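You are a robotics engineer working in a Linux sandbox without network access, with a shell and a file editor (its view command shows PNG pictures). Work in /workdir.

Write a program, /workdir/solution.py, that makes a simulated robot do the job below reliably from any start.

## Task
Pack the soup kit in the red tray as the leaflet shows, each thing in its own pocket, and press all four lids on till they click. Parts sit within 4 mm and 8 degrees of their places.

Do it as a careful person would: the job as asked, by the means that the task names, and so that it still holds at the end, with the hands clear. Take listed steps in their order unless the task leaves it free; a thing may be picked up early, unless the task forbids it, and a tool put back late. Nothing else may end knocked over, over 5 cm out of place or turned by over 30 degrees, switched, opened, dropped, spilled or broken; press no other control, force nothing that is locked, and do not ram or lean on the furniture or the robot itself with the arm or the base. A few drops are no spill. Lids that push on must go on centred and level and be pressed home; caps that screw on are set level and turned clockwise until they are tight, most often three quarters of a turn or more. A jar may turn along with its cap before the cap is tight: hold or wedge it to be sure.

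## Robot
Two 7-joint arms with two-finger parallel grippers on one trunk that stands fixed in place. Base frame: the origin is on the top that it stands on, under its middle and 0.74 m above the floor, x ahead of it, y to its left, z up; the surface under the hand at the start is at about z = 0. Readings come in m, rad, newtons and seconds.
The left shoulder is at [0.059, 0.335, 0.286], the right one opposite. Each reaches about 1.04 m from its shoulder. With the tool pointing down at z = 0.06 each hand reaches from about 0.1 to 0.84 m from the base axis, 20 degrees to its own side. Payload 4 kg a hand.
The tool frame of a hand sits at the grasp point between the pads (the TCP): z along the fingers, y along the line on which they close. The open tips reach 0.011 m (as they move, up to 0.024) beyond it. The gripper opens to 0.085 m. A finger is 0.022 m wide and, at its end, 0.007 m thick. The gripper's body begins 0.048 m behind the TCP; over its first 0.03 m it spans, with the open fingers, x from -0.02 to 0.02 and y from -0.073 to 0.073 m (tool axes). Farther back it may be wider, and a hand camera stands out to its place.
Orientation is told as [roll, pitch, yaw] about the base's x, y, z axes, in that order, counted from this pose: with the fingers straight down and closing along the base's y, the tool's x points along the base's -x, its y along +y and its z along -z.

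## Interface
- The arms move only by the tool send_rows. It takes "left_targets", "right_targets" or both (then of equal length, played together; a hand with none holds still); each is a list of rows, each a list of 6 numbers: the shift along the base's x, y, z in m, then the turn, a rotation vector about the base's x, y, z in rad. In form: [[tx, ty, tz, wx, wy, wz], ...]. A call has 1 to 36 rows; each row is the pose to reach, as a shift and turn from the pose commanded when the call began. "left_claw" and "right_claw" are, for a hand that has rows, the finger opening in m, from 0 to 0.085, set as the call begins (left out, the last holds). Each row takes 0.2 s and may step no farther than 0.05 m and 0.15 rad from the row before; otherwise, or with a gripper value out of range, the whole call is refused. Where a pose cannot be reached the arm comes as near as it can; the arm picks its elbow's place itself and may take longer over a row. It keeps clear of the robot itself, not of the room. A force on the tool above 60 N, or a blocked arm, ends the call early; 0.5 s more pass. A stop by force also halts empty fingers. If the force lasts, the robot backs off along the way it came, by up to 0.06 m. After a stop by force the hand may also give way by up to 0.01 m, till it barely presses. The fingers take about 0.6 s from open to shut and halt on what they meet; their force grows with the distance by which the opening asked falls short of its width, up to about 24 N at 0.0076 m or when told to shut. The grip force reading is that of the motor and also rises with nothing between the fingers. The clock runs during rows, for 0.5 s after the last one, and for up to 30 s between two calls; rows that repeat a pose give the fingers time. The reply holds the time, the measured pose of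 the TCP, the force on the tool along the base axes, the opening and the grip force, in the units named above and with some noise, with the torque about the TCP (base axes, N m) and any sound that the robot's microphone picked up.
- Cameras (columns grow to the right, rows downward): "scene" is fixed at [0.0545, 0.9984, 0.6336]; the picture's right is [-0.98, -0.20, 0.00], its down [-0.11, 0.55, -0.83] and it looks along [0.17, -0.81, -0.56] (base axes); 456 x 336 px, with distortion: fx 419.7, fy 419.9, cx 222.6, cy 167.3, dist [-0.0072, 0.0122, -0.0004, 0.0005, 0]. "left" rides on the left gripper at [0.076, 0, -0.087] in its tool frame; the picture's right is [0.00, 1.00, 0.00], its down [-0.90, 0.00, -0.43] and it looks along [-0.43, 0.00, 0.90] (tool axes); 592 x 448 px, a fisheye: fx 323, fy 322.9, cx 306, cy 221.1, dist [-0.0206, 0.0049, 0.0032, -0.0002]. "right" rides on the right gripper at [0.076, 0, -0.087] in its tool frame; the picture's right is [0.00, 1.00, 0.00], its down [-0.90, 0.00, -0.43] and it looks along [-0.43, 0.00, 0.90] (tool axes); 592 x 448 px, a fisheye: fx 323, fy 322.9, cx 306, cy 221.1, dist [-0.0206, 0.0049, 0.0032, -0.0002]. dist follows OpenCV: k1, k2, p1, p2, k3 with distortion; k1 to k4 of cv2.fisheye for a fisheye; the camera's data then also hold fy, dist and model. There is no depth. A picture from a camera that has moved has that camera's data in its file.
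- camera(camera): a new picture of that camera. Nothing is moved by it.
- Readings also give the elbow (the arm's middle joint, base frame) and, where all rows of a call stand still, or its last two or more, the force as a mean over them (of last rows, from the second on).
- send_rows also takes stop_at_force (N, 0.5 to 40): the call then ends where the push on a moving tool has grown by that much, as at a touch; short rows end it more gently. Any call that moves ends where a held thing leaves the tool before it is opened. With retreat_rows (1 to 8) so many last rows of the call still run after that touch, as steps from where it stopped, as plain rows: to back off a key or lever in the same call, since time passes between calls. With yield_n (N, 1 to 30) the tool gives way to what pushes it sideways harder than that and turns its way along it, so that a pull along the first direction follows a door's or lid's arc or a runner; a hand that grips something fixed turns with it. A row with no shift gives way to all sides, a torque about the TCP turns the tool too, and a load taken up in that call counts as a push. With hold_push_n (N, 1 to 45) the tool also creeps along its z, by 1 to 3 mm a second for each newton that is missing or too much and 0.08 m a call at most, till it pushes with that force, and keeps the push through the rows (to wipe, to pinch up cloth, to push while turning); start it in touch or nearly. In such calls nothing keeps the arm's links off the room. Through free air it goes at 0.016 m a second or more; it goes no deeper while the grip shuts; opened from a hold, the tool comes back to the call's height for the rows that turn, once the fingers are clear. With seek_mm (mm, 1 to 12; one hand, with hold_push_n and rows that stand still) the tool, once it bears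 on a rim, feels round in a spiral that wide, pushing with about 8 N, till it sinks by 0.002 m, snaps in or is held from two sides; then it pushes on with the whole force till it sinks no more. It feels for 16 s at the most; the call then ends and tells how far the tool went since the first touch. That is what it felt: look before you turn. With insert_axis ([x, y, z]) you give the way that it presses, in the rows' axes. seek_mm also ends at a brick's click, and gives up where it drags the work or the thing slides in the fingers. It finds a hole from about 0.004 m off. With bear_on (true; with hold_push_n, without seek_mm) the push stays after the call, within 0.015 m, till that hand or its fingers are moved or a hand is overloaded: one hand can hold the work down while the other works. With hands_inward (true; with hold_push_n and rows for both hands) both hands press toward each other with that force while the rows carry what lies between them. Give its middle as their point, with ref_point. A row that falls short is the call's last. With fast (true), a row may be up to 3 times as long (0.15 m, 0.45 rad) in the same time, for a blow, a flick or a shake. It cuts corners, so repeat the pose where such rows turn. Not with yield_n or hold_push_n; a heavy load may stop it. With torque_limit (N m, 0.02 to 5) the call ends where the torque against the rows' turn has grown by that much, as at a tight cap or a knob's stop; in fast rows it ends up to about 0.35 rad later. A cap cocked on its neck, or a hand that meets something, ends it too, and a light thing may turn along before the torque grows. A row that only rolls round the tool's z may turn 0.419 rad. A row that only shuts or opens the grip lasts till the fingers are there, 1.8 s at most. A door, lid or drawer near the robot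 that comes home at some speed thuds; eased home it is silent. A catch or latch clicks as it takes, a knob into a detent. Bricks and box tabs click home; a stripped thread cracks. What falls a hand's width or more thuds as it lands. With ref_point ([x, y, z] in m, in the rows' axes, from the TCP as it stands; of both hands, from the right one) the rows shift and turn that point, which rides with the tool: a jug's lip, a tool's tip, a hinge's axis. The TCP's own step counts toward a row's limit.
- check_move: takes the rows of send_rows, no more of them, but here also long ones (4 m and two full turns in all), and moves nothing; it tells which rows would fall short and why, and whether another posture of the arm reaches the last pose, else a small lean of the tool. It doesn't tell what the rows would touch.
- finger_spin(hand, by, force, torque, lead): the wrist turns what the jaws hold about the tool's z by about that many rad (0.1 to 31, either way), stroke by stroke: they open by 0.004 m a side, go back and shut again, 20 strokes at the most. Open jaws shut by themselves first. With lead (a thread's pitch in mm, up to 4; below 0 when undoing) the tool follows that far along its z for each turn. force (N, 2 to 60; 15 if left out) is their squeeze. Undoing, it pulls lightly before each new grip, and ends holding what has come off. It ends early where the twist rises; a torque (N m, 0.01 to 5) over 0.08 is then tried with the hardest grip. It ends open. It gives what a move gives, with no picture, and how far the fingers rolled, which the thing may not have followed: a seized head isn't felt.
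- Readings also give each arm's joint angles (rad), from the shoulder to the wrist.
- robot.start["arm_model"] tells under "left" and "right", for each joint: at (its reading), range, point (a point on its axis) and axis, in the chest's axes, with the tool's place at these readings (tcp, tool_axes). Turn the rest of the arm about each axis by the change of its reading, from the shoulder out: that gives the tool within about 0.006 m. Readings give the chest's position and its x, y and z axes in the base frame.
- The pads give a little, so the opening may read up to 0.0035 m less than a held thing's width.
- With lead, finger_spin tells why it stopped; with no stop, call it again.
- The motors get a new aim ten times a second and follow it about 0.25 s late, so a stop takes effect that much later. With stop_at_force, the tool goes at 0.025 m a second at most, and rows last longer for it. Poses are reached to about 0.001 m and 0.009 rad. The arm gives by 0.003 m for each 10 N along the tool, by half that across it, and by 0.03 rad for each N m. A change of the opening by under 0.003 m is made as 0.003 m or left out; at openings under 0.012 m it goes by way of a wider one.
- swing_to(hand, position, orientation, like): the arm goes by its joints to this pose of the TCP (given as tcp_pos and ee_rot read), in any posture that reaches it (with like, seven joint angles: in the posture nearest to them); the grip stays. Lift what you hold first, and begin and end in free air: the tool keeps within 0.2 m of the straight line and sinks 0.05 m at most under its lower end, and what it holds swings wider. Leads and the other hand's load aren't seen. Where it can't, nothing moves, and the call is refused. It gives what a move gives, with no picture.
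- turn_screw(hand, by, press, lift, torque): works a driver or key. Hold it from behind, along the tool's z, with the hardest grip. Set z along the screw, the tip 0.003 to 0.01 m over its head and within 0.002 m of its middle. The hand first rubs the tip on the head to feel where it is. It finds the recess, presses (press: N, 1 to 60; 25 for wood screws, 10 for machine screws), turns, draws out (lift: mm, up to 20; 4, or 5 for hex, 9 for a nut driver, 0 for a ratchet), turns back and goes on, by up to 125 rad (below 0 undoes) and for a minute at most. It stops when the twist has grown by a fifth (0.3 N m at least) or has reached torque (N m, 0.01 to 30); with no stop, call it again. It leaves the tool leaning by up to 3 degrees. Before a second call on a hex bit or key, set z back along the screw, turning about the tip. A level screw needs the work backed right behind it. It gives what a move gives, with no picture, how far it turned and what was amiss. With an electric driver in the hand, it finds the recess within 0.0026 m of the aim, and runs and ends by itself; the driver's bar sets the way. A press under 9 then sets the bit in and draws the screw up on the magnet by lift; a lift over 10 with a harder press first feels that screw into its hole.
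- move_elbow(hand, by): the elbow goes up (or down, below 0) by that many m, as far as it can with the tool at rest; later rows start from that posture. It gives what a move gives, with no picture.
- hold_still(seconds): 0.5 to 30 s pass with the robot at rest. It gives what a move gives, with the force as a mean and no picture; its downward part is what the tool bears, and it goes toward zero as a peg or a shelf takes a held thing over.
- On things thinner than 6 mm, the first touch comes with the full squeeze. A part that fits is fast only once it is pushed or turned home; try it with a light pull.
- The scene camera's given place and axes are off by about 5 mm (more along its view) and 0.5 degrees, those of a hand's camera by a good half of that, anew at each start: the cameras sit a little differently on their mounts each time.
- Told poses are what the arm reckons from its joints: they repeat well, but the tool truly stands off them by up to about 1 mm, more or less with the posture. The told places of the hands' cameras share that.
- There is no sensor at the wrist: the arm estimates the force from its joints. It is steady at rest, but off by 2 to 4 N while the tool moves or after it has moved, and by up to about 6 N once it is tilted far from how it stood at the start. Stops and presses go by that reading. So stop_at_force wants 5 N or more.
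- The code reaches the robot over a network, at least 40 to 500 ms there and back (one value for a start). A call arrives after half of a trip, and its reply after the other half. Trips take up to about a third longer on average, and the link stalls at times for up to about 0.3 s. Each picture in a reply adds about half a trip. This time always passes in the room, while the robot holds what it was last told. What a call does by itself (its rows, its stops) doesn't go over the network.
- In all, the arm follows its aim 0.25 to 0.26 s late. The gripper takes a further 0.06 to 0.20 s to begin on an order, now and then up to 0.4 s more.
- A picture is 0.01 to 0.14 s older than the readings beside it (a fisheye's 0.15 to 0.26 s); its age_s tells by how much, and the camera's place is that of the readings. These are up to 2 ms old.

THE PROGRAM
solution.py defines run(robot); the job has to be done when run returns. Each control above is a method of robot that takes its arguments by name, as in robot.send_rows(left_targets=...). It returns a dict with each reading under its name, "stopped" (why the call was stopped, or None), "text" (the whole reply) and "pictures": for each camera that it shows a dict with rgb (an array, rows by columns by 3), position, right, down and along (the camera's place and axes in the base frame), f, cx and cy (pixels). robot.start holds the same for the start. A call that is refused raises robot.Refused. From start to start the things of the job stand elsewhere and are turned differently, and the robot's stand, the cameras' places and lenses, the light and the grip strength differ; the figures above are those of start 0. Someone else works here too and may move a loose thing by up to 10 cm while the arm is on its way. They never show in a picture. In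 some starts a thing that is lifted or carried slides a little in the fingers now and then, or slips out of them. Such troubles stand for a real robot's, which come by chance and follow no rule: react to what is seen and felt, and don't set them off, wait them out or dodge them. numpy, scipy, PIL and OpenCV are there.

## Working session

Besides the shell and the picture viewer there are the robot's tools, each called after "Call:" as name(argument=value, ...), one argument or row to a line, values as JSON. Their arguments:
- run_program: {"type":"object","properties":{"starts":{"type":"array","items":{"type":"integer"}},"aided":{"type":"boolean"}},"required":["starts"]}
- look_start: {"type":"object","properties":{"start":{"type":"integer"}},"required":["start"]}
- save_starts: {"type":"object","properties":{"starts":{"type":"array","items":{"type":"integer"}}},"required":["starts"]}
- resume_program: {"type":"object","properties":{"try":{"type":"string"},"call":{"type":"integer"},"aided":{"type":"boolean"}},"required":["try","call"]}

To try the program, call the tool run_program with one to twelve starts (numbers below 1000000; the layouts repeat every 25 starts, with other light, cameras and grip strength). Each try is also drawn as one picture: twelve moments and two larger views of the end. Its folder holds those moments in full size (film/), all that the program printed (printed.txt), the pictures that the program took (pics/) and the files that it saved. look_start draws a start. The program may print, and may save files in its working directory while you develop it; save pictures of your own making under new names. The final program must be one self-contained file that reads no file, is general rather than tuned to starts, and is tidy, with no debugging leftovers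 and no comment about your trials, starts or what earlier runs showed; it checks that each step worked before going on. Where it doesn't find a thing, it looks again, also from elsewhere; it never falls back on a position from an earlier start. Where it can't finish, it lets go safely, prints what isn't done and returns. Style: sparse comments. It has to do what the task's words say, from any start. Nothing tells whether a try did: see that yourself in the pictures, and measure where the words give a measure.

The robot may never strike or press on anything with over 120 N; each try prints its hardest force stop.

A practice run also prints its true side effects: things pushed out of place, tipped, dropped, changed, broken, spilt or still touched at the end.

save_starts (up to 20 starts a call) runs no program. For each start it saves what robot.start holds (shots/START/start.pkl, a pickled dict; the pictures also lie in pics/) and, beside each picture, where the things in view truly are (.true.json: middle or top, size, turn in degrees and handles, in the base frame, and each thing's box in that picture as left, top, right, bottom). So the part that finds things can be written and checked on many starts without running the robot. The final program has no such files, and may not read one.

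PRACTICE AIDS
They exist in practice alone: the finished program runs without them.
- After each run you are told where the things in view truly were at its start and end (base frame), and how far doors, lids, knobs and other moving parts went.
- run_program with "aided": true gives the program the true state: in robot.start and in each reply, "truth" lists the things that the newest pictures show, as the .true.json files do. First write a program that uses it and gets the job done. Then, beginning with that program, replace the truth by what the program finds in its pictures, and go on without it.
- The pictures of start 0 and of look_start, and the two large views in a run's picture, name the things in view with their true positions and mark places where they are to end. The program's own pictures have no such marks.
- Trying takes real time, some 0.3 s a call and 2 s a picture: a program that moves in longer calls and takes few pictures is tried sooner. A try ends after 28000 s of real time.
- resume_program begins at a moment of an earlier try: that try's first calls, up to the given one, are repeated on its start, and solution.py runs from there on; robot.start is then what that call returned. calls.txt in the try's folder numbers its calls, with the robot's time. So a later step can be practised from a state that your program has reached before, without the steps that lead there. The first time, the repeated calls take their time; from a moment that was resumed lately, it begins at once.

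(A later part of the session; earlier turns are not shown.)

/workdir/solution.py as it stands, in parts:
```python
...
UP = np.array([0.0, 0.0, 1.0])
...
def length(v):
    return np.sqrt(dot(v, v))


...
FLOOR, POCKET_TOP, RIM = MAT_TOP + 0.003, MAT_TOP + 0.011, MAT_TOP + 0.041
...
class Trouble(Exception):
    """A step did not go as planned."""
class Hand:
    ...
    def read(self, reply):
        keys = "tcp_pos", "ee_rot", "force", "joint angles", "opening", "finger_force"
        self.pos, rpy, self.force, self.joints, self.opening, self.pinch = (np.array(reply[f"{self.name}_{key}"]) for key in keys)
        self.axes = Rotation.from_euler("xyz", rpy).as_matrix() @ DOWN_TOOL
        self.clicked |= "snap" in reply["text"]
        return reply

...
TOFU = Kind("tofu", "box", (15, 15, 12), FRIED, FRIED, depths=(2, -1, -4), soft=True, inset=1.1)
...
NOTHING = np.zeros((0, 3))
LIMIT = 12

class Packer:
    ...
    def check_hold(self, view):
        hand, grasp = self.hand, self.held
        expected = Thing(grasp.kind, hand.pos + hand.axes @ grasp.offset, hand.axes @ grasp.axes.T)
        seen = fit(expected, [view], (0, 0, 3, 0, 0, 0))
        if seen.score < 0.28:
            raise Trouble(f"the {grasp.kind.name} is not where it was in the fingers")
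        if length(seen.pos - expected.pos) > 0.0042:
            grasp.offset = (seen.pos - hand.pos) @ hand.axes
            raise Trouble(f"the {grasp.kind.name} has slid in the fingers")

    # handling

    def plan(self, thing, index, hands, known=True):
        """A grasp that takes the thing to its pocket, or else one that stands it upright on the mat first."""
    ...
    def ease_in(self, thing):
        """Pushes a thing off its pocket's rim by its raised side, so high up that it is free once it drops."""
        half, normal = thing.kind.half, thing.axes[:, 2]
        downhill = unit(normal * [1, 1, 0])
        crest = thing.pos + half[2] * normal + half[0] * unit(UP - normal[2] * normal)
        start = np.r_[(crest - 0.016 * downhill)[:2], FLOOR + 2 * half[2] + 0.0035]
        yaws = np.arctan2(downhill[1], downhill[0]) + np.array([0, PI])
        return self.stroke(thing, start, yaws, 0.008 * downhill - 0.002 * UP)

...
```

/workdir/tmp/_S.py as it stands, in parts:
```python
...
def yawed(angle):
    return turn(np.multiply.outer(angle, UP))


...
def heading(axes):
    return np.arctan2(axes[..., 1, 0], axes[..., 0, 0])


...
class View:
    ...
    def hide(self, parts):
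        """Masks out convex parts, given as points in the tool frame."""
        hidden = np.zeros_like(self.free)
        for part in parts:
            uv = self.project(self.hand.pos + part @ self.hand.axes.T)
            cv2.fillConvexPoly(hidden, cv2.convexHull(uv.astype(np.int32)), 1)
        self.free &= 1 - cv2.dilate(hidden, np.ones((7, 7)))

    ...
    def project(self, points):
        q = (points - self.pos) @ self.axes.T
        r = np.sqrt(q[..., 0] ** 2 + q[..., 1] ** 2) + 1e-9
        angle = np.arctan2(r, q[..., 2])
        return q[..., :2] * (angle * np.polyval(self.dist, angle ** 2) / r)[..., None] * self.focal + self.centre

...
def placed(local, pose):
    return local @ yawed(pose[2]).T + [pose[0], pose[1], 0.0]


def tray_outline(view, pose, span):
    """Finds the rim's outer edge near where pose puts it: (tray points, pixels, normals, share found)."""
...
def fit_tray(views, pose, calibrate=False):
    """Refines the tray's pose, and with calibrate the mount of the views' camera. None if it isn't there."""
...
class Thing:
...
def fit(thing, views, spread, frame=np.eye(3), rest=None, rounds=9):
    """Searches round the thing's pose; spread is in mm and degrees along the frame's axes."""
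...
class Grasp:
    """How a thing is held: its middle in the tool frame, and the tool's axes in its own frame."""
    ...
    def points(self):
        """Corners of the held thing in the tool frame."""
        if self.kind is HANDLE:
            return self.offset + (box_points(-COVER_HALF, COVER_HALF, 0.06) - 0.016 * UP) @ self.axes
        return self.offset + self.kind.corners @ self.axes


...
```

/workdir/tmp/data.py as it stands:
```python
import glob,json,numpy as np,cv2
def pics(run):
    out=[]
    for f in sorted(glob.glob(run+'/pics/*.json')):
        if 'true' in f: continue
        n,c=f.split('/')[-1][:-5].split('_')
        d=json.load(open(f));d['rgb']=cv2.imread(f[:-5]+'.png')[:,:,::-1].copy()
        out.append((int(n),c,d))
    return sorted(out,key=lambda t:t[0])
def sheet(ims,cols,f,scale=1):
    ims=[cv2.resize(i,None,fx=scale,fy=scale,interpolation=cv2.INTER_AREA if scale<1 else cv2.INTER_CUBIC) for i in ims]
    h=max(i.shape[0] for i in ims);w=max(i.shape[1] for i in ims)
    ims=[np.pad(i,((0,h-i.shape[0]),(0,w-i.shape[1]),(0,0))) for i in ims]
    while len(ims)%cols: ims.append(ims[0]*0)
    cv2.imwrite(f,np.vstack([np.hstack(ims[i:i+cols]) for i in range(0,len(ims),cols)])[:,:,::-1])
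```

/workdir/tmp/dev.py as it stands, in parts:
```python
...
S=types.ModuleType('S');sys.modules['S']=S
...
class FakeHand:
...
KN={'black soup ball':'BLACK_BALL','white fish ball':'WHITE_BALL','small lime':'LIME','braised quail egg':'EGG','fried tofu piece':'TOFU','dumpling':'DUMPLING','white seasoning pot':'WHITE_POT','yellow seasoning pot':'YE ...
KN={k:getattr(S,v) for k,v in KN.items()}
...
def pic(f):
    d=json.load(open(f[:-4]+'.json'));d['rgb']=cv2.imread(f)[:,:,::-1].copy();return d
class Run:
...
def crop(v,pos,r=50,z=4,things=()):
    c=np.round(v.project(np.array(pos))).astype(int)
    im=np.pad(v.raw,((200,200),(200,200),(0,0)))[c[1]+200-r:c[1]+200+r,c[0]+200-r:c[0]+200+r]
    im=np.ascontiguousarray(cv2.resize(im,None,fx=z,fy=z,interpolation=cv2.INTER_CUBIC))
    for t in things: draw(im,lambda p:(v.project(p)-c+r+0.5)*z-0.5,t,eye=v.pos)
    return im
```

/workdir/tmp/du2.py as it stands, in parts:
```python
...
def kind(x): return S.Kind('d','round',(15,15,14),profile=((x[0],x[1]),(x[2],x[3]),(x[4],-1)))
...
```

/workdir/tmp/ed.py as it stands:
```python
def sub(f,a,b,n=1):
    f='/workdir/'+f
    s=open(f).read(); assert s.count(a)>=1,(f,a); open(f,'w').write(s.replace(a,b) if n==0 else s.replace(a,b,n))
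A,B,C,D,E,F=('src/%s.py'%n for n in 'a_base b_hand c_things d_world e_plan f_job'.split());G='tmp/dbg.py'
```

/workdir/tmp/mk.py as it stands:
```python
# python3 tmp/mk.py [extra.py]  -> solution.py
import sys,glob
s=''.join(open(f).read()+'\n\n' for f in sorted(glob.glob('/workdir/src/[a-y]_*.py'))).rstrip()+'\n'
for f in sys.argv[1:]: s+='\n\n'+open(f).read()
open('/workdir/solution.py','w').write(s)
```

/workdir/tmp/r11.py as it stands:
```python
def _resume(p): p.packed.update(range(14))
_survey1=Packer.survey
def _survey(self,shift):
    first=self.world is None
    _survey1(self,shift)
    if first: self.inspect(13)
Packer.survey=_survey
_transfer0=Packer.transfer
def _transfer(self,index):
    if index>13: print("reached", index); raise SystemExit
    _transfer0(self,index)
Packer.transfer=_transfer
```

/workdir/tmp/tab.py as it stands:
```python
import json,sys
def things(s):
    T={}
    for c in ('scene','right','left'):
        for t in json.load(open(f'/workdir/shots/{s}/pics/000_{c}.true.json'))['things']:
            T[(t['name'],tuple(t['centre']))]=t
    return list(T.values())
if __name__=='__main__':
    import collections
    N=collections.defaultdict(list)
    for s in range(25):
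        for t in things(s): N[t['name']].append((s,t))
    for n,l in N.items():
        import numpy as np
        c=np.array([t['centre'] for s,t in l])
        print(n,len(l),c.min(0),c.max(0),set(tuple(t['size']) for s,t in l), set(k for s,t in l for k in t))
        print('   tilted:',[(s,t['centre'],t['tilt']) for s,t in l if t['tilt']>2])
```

View /workdir/tmp/crop.png

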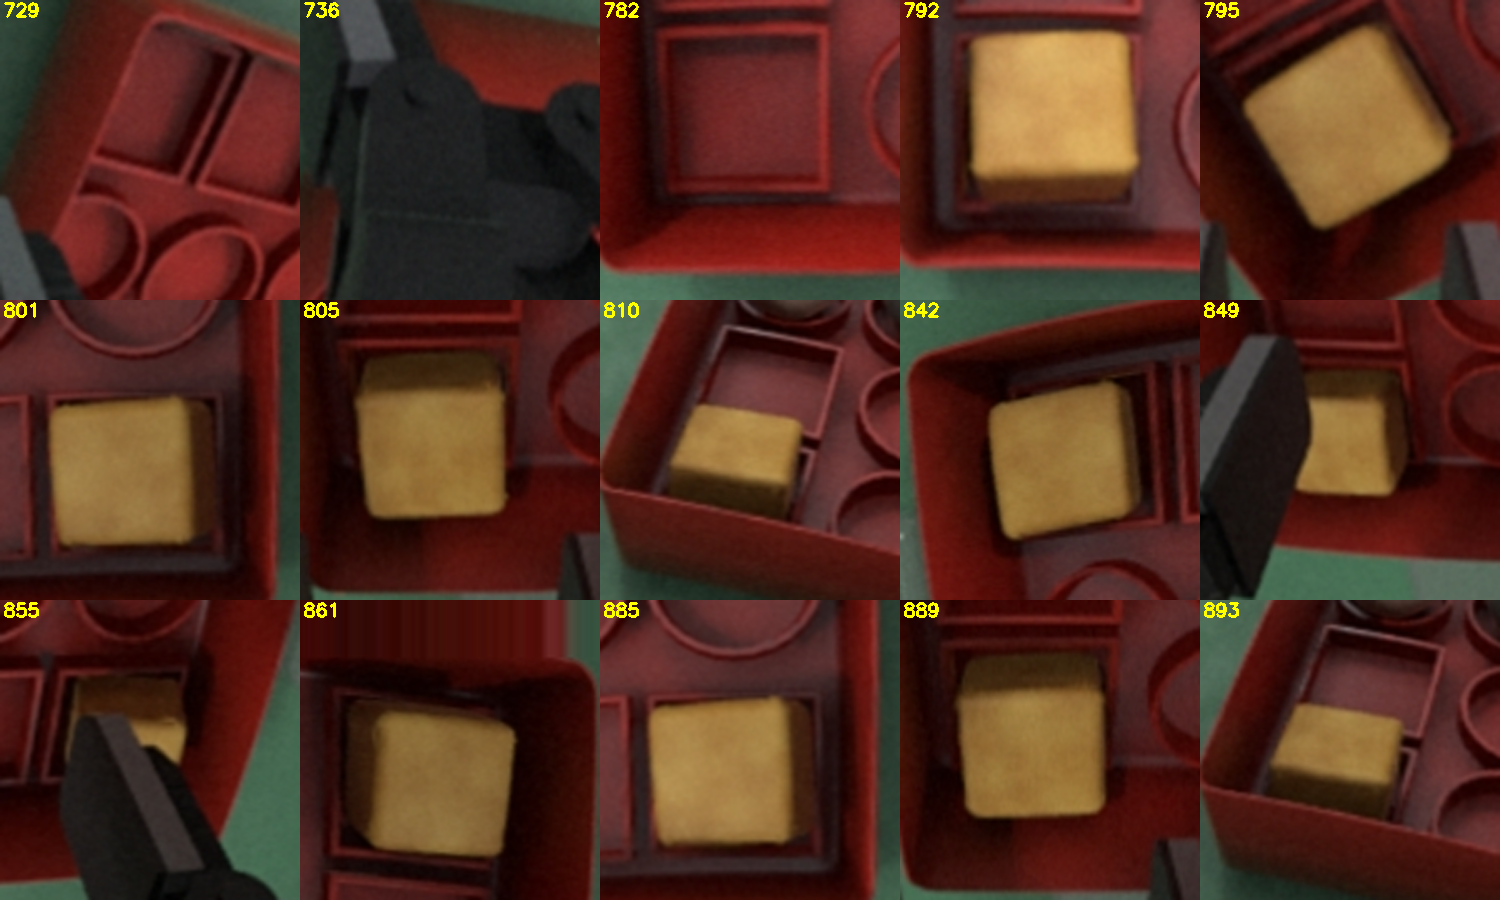

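```bash
cd /workdir/tmp && cat > u6.py <<'E'
from dev import *
run='/workdir/runs/074_start414'
def F(n): return glob.glob(run+'/pics/%03d_*.png'%n)[0]
h=FakeHand('left')
L=sorted(int(os.path.basename(f)[:-9]) for f in glob.glob(run+'/pics/*_left.png'))[2:10];print(L)
V=[h.view(pic(F(n))) for n in L]
tray=S.fit_tray(V,np.array([0.382,0.172,0]),True);print(tray*1000,h.mount*1000)
def view(n,o):
    d=pic(F(n));v=h.view(d,o);v.tray=tray;v.raw=d['rgb'];return v
ims=[]
v=view(767,.042);t=S.fit(S.Thing(S.TOFU,np.array([.380,.339,.022]),S.yawed(np.radians(159))),[v],(3,3,0,0,0,5));print('locate',t.pos*1000,np.degrees(S.heading(t.axes)),t.score);ims.append(crop(v,t.pos,60,3,[t]))
v=view(773,.042);t=S.fit(t,[v],(3,3,0,0,0,5));print('confirm',t.pos*1000,np.degrees(S.heading(t.axes)),t.score,'hand',h.pos*1000,np.degrees(S.heading(h.axes@S.DOWN_TOOL)),(t.pos-h.pos)@h.axes*1000);ims.append(crop(v,t.pos,90,2,[t]))
v=view(782,.028);e=S.Thing(S.TOFU,h.pos+h.axes@[0,0,.028],h.axes@S.DOWN_TOOL)
for sp in ((0,0,3,0,0,0),(3,0,3,0,0,0),(3,0,3,0,8,0)):
    t=S.fit(e,[v],sp,frame=h.axes);print(sp,(t.pos-e.pos)@h.axes*1000,np.degrees(S.Rotation.from_matrix(t.axes@e.axes.T).as_rotvec()@h.axes),t.score)
ims.append(crop(v,e.pos,60,3,[e]));ims.append(crop(v,t.pos,60,3,[t]))
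tr=S.fit_tray([view(n,.033) for n in (792,795)],tray);print('after',tr*1000)
print('before',S.fit_tray([view(n,.033) for n in (757,760)],tray)*1000)
v=view(782,.028);print('aim plain',S.fit_tray([v],tr)*1000);v.hide([S.Grasp(h,S.TOFU,np.array([0,0,.028]),S.DOWN_TOOL).points()]);x=S.fit_tray([v],tr);print('aim masked',x*1000,'hand',h.pos*1000)
loc,uv,nm,sh=S.tray_outline(v,x,5);res=((v.project(S.placed(loc,tr))-uv)*nm).sum(1)
for key,m in (('+y',loc[:,1]>.109),('-y',loc[:,1]<-.109)): print(key,m.sum(),res[m].round(1))
cv2.imwrite('crop.png',np.vstack([np.hstack(ims),np.pad(v.raw,((0,0),(0,1440-592),(0,0)))])[...,::-1])
E
python3 u6.py; cd ..; grep -h "held fried tofu" runs/06[1-4]*/log.txt runs/059*/log.txt | sed 's/.*tool//' | tr -d '[]' | awk '{printf "%s,%s,%s  ",$1,$2,$3}'; sed -n 715,740p runs/074_start414/calls.txt | tr '\n' ';'
```

```text
[64, 68, 72, 75, 79, 82, 86, 89]
[382.28 171.86   3.2 ] [ -1.15   2.74   9.66   0.52  -4.33   4.79 105.28]
locate [379.67 339.33  22.  ] 159.20736224398442 0.8301082627730204
confirm [379.69 339.42  22.  ] 158.94624428551438 0.7829239792957243 hand [378.59 339.43  84.15] -20.719597542859606 [-0.99  0.28 62.15]
(0, 0, 3, 0, 0, 0) [-0.    0.   -2.68] [-0.  0.  0.] 0.6641174362240426
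(3, 0, 3, 0, 0, 0) [-3.97 -0.    2.97] [-0.  0.  0.] 0.7345498927265839
(3, 0, 3, 0, 8, 0) [-4.05 -0.    2.88] [ 0.    2.52 -0.  ] 0.7321463482525234
after [383.03 170.53  12.97]
before [382.27 171.16   5.58]
aim plain [381.82 170.84   4.71]
aim masked [381.81 170.8    4.9 ] hand [352.16  53.29 115.62]
+y 0 []
-y 37 [ 1.6  1.5  1.6  1.5  1.4  1.5  1.4  1.2  1.3  0.9  0.7  0.7  0.7  0.5  0.4  0.3  0.2 -0.  -0.1 -0.3 -0.2 -0.3 -0.3 -0.4 -0.3 -0.3 -0.3 -0.4 -0.4 -0.4 -0.3 -0.4 -0.4 -0.4 -0.6 -0.6 -0.6]
0.5,0.6,0.2  1.2,0.5,0.3  0.1,-0.3,-0.2  -1.,-0.3,-0.4  0.4,0.4,0.3  0.2,0.,-0.2  0.7,-0.2,0.3  0.7,0.3,0.  1.1,0.3,-0.3  -0.,0.3,0.1  0.3,-0.8,0.1  -0.4,-0.,-0.3  0.9,0.3,-0.1  1.3,-0.1,-0.6  -0.8,-1.1,0.2  -0.1,-0.3,-0.5  0.7,0.2,-0.1  -0.2,0.,0.7  -1.7,-0.2,0.1  -0.4,-0.1,-0.5  -0.5,-0.1,0.5  -0.2,-0.1,0.4  -0.7,0.7,-0.1  -0.4,0.8,-0.6  -0.6,-0.1,-0.6  -0.9,0.4,-0.5  715 1298.6 s camera;716 1300.4 s send_rows;717 1301.8 s send_rows;718 1303.4 s move_elbow;719 1304.2 s send_rows;720 1304.3 s camera;721 1308.8 s send_rows;722 1310.7 s send_rows;723 1312.2 s send_rows;724 1313.1 s send_rows;725 1313.9 s send_rows;726 1316.5 s send_rows;727 1320.3 s send_rows;728 1321.1 s send_rows;729 1321.2 s camera;730 1322.8 s send_rows;731 1324.1 s move_elbow;732 1329.7 s send_rows;733 1331.1 s send_rows;734 1333.3 s send_rows;735 1335.1 s send_rows;736 1337.5 s send_rows;737 1339.0 s send_rows;738 1339.8 s send_rows;739 1339.9 s camera;740 1341.8 s send_rows;
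```

View /workdir/tmp/crop.png

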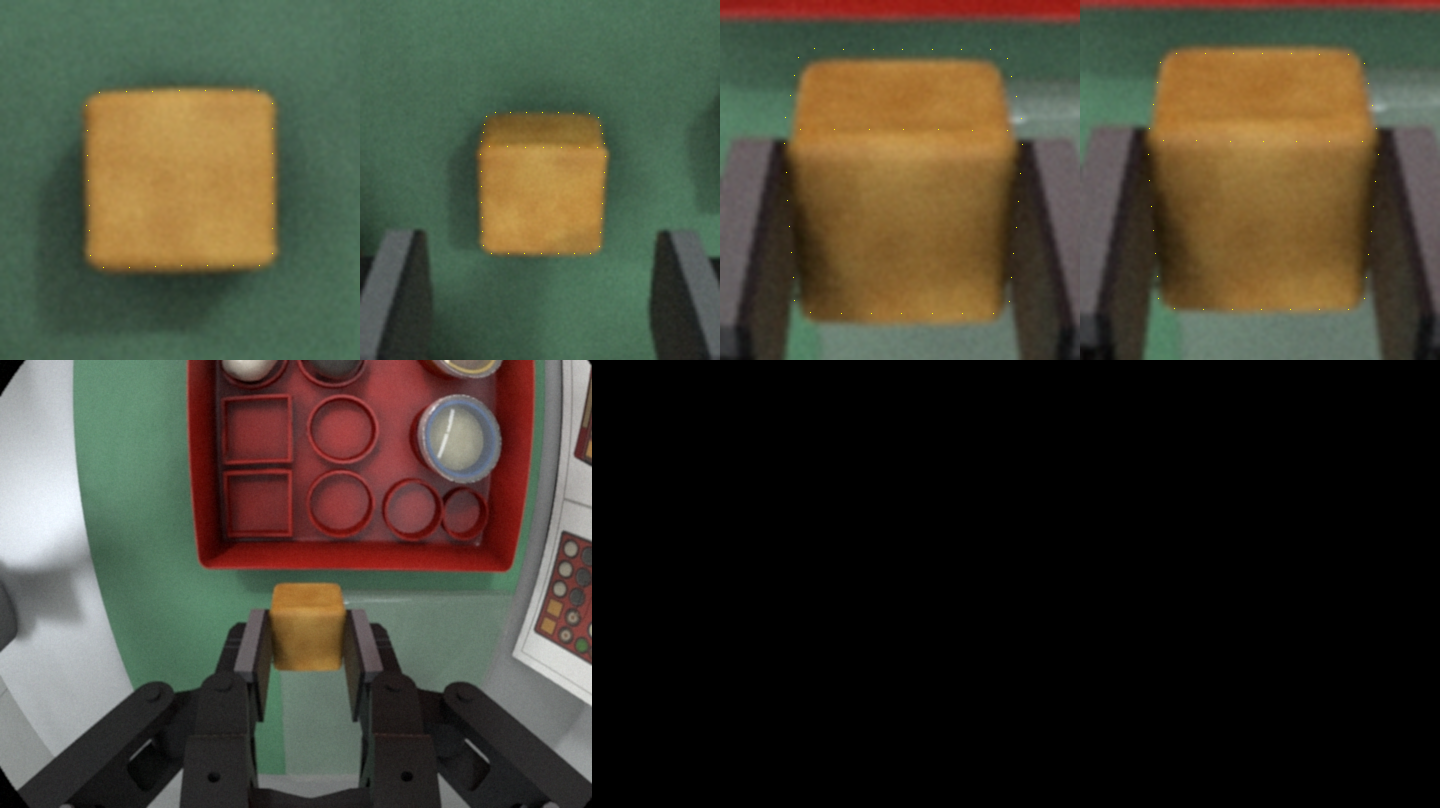

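```bash
cd /workdir/tmp && python3 - <<'E'
from ed import *
sub(F,'''        """Pushes a thing off its pocket's rim by its raised side, so high up that it is free once it drops."""''','''        """Draws a thing off its pocket's rim by its raised top edge, which comes free as it drops."""''')
sub(F,'''        start = np.r_[(crest - 0.016 * downhill)[:2], FLOOR + 2 * half[2] + 0.0035]
''','''        start = np.r_[(crest + 0.006 * downhill)[:2], POCKET_TOP + 2 * half[2] * normal[2] - 0.002]
''')
sub(F,"0.008 * downhill - 0.002 * UP)","0.006 * downhill - 0.001 * UP)")
E
sed 's/range(14)/range(13)/; s/inspect(13)/inspect(12)/; s/index>13/index>12/' r11.py > r12.py
cat > u7.py <<'E'
from q import *
K={k.name:k for k in KN.values()}
for run in sorted(sum((glob.glob('/workdir/runs/%03d_*'%k) for k in (59,61,62,64,65,69)),[])):
    try: R=Run(run)
    except Exception: continue
    out=[]
    for n,m in R.meta.items():
        if not m['held'] or m['held'][0]!='tofu': continue
        v=R.view(n);h=v.hand;off,ax=np.array(m['held'][1]),np.array(m['held'][2])
        e=S.Thing(S.TOFU,h.pos+h.axes@off,h.axes@ax.T)
        t=S.fit(e,[v],(2,0,0,0,0,0),frame=h.axes);dx=((t.pos-e.pos)@h.axes*1000)[0]
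        T=[(np.array(o['centre'])-e.pos)@h.axes*1000 for o in m['truth'] or [] if 'tofu' in o['name']]
        T=[d for d in T if S.length(d)<15]
        out.append('%.1f'%dx+(' (true %.1f z %.1f)'%(T[0][0],T[0][2]) if T else ''))
    print(run[-12:],*out,end=' | ')
E
python3 u7.py; cd .. && python3 tmp/mk.py tmp/dbg.py tmp/r12.py && sed -i 's/^LIMIT = 12/LIMIT = 0/' solution.py
```

```text
059_start203 -0.7 0.4 | 059_start208 -0.3 -0.6 | 059_start211 0.1 -0.1 | 059_start215 0.3 -0.5 | 059_start219 -0.6 -0.7 | 059_start222 0.6 -0.8 | 061_start203 | 062_start251 0.5 (true 0.5 z 0.2) -0.3 (true 1.2 z 0.3) | 062_start259 0.3 (true 0.1 z -0.2) -1.2 (true -1.0 z -0.4) | 062_start260 -0.2 (true 0.4 z 0.3) -0.6 (true 0.2 z -0.2) | 062_start264 -0.6 (true 0.7 z 0.3) -0.5 (true 0.7 z 0.0) | 062_start271 0.9 (true 1.1 z -0.3) -1.1 (true -0.0 z 0.1) | 062_start272 -0.3 (true 0.3 z 0.1) -0.5 (true -0.4 z -0.3) | 064_start275 0.5 (true 0.9 z -0.1) 0.2 (true 1.3 z -0.6) | 064_start277 -0.5 (true -0.8 z 0.2) -1.4 (true -0.1 z -0.5) | 064_start279 | 064_start280 -0.0 (true 0.7 z -0.1) -0.7 (true -0.2 z 0.7) | 064_start281 -1.3 (true -1.7 z 0.1) -0.2 (true -0.4 z -0.5) | 064_start282 0.3 (true -0.5 z 0.5) 0.1 (true -0.2 z 0.4) | 064_start287 -0.9 (true -0.7 z -0.1) -0.5 (true -0.4 z -0.6) | 064_start288 0.2 (true -0.6 z -0.6) -0.3 (true -0.9 z -0.5) | 065_start302 -0.2 -1.0 | 065_start304 -0.5 -0.9 0.7 | 065_start309 -1.0 1.3 | 065_start311 -0.9 -0.2 | 065_start316 -0.2 -0.4 | 065_start320 -1.2 -0.3 | 065_start323 0.4 0.0 | 065_start324 -1.4 0.3 | 069_start325 -0.4 0.9 | 069_start331 -0.1 0.3 | 069_start335 -0.2 -0.3 | 069_start339 -1.3 0.2 | 069_start340 -1.1 0.1 | 069_start344 -0.8 -0.1 | 069_start346 -0.1 -1.2 | 069_start348 0.3 -1.0 | 
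```

Call:
resume_program(
  try="074_start414",
  call=739,
  aided=true,
)

```text
start 414: the program ran to its end; ended at 1572 s after 125 calls; force stops 0; side effects: none; picture: runs/075_start414/film.png
truly, at the start (base frame, m): black soup ball middle [0.137, 0.28, 0.013], turned 105.0 degrees; black soup ball middle [0.229, 0.407, 0.023], turned -93.0 degrees; black soup ball middle [0.23, 0.482, 0.023], turned -78.0 degrees; white fish ball middle [0.311, 0.334, 0.023], turned -89.0 degrees; white fish ball middle [0.152, 0.445, 0.013], turned -135.0 degrees; white fish ball middle [0.156, 0.342, 0.013], turned -36.0 degrees; fried tofu piece middle [0.38, 0.339, 0.022], turned 159.0 degrees; fried tofu piece middle [0.391, 0.404, 0.022], turned -99.0 degrees; dumpling middle [0.473, 0.33, 0.024], turned -91.0 degrees; dumpling middle [0.507, 0.424, 0.024], turned 66.0 degrees; small lime middle [0.384, 0.461, 0.023], turned 123.0 degrees; braised quail egg middle [0.543, 0.518, 0.011], turned 76.0 degrees; white seasoning pot middle [0.227, 0.22, 0.023], turned 141.0 degrees; yellow seasoning pot middle [0.221, 0.074, 0.023], turned -74.0 degrees; blue seasoning pot middle [0.138, 0.188, 0.013], turned -91.0 degrees; pot lid middle [0.254, -0.115, 0.015], turned -96.0 degrees
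truly, at the end (base frame, m): black soup ball middle [0.365, 0.254, 0.026], turned 88.0 degrees; black soup ball middle [0.365, 0.213, 0.026], turned -45.0 degrees; black soup ball middle [0.366, 0.171, 0.026], turned -47.0 degrees; white fish ball middle [0.322, 0.254, 0.026], turned -133.0 degrees; white fish ball middle [0.323, 0.17, 0.026], turned -118.0 degrees; white fish ball middle [0.324, 0.211, 0.026], turned -64.0 degrees; fried tofu piece middle [0.326, 0.086, 0.025], turned 93.0 degrees; fried tofu piece middle [0.391, 0.404, 0.022], turned -99.0 degrees; dumpling middle [0.473, 0.33, 0.024], turned -91.0 degrees; small lime middle [0.384, 0.461, 0.023], turned 123.0 degrees; white seasoning pot middle [0.43, 0.245, 0.026], turned 82.0 degrees; yellow seasoning pot middle [0.432, 0.187, 0.026], turned -88.0 degrees; blue seasoning pot middle [0.432, 0.13, 0.026], turned -75.0 degrees; pot lid middle [0.43, 0.245, 0.037], turned -140.0 degrees; pot lid middle [0.432, 0.187, 0.037], turned -37.0 degrees; pot lid middle [0.432, 0.13, 0.037], turned -78.0 degrees
125 reached 13
```

```bash
cd /workdir && tail -n +6 runs/075_start414/log.txt | grep -v "fit in" | head -50 | cut -c1-200
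```

```text
  87 1492.5  inspect 12
  94 1517.4   track_tray 382.8 170.4 0.90 
  94 1517.4   check_pocket <tofu [326.4  87.1  25. ] tilt 0 yaw 90 s0.58> TRUE TILT 16 
  94 1517.4  transfer 12
  94 1517.4   plan [None, None, False] 
  94 1517.4   use right
  97 1525.0   grip 42.0 -> at [ 400.1 -399.9  300.3] ax(yaw -180 slant 0) F [ 0.7  1.  -1. ] open 41.8/0.0N 
 109 1545.3   locate <tofu [327.1  87.3  28.1] tilt 16 yaw 92 s0.58> | true fried tofu piece [-0.1 -1.3  0.9] 
 109 1545.3   ease_in <tofu [327.1  87.3  28.1] tilt 16 yaw 92 s0.58>
 110 1549.1    grip 0.0 -> at [360.2 -41.6  87. ] ax(yaw -75 slant 34) F [-2.9 -0.7 -2.9] open 0.0/34.3N 
 114 1559.2    lower True to [329.3  82.7  66. ] at [329.6  83.2  66.7] ax(yaw -65 slant 0) F [ 1.2 -1.2  0.7] open 0.0/33.9N 
 117 1563.7   inspect 12
 125 1572.1    track_tray 382.2 171.3 0.65 
 125 1572.1    check_pocket <tofu [325.8  86.5  25. ] tilt 0 yaw 91 s0.71> TRUE TILT 0 
 125 1572.1  PRINT reached 13
```

```bash
cd /workdir/tmp && python3 - <<'E'
from ed import *
sub(F,'''            raise Trouble(f"the {grasp.kind.name} has slid in the fingers")
''','''            raise Trouble(f"the {grasp.kind.name} has slid in the fingers")
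        if grasp.kind is TOFU:  # its pocket leaves little play; a downward slide looks like a shift to the camera's side
            shift = fit(expected, [view], (2, 0, 0, 0, 0, 0), frame=hand.axes).pos - expected.pos
            grasp.offset[0] += np.clip(0.7 * shift @ hand.axes[:, 0], -0.002, 0.001)
''')
E
cd .. && python3 tmp/mk.py && cp -r src tmp/src_v12 && cd tmp && cat > u8.py <<'E'
exec(open('u6.py').read().split("ims=[]")[0])
v=view(782,.028)
p=S.Packer.__new__(S.Packer);p.hand=h;p.held=S.Grasp(h,S.TOFU,np.array([0,0,.028]),S.DOWN_TOOL)
p.check_hold(v);print(p.held.offset*1000)
E
python3 u8.py; cd .. && python3 -c "import solution; print(solution.LIMIT)"; grep -c -E "_log|truth|_resume" solution.py
```

```text
[64, 68, 72, 75, 79, 82, 86, 89]
[382.28 171.86   3.2 ] [ -1.15   2.74   9.66   0.52  -4.33   4.79 105.28]
[-1.48  0.   28.  ]
12
0
```

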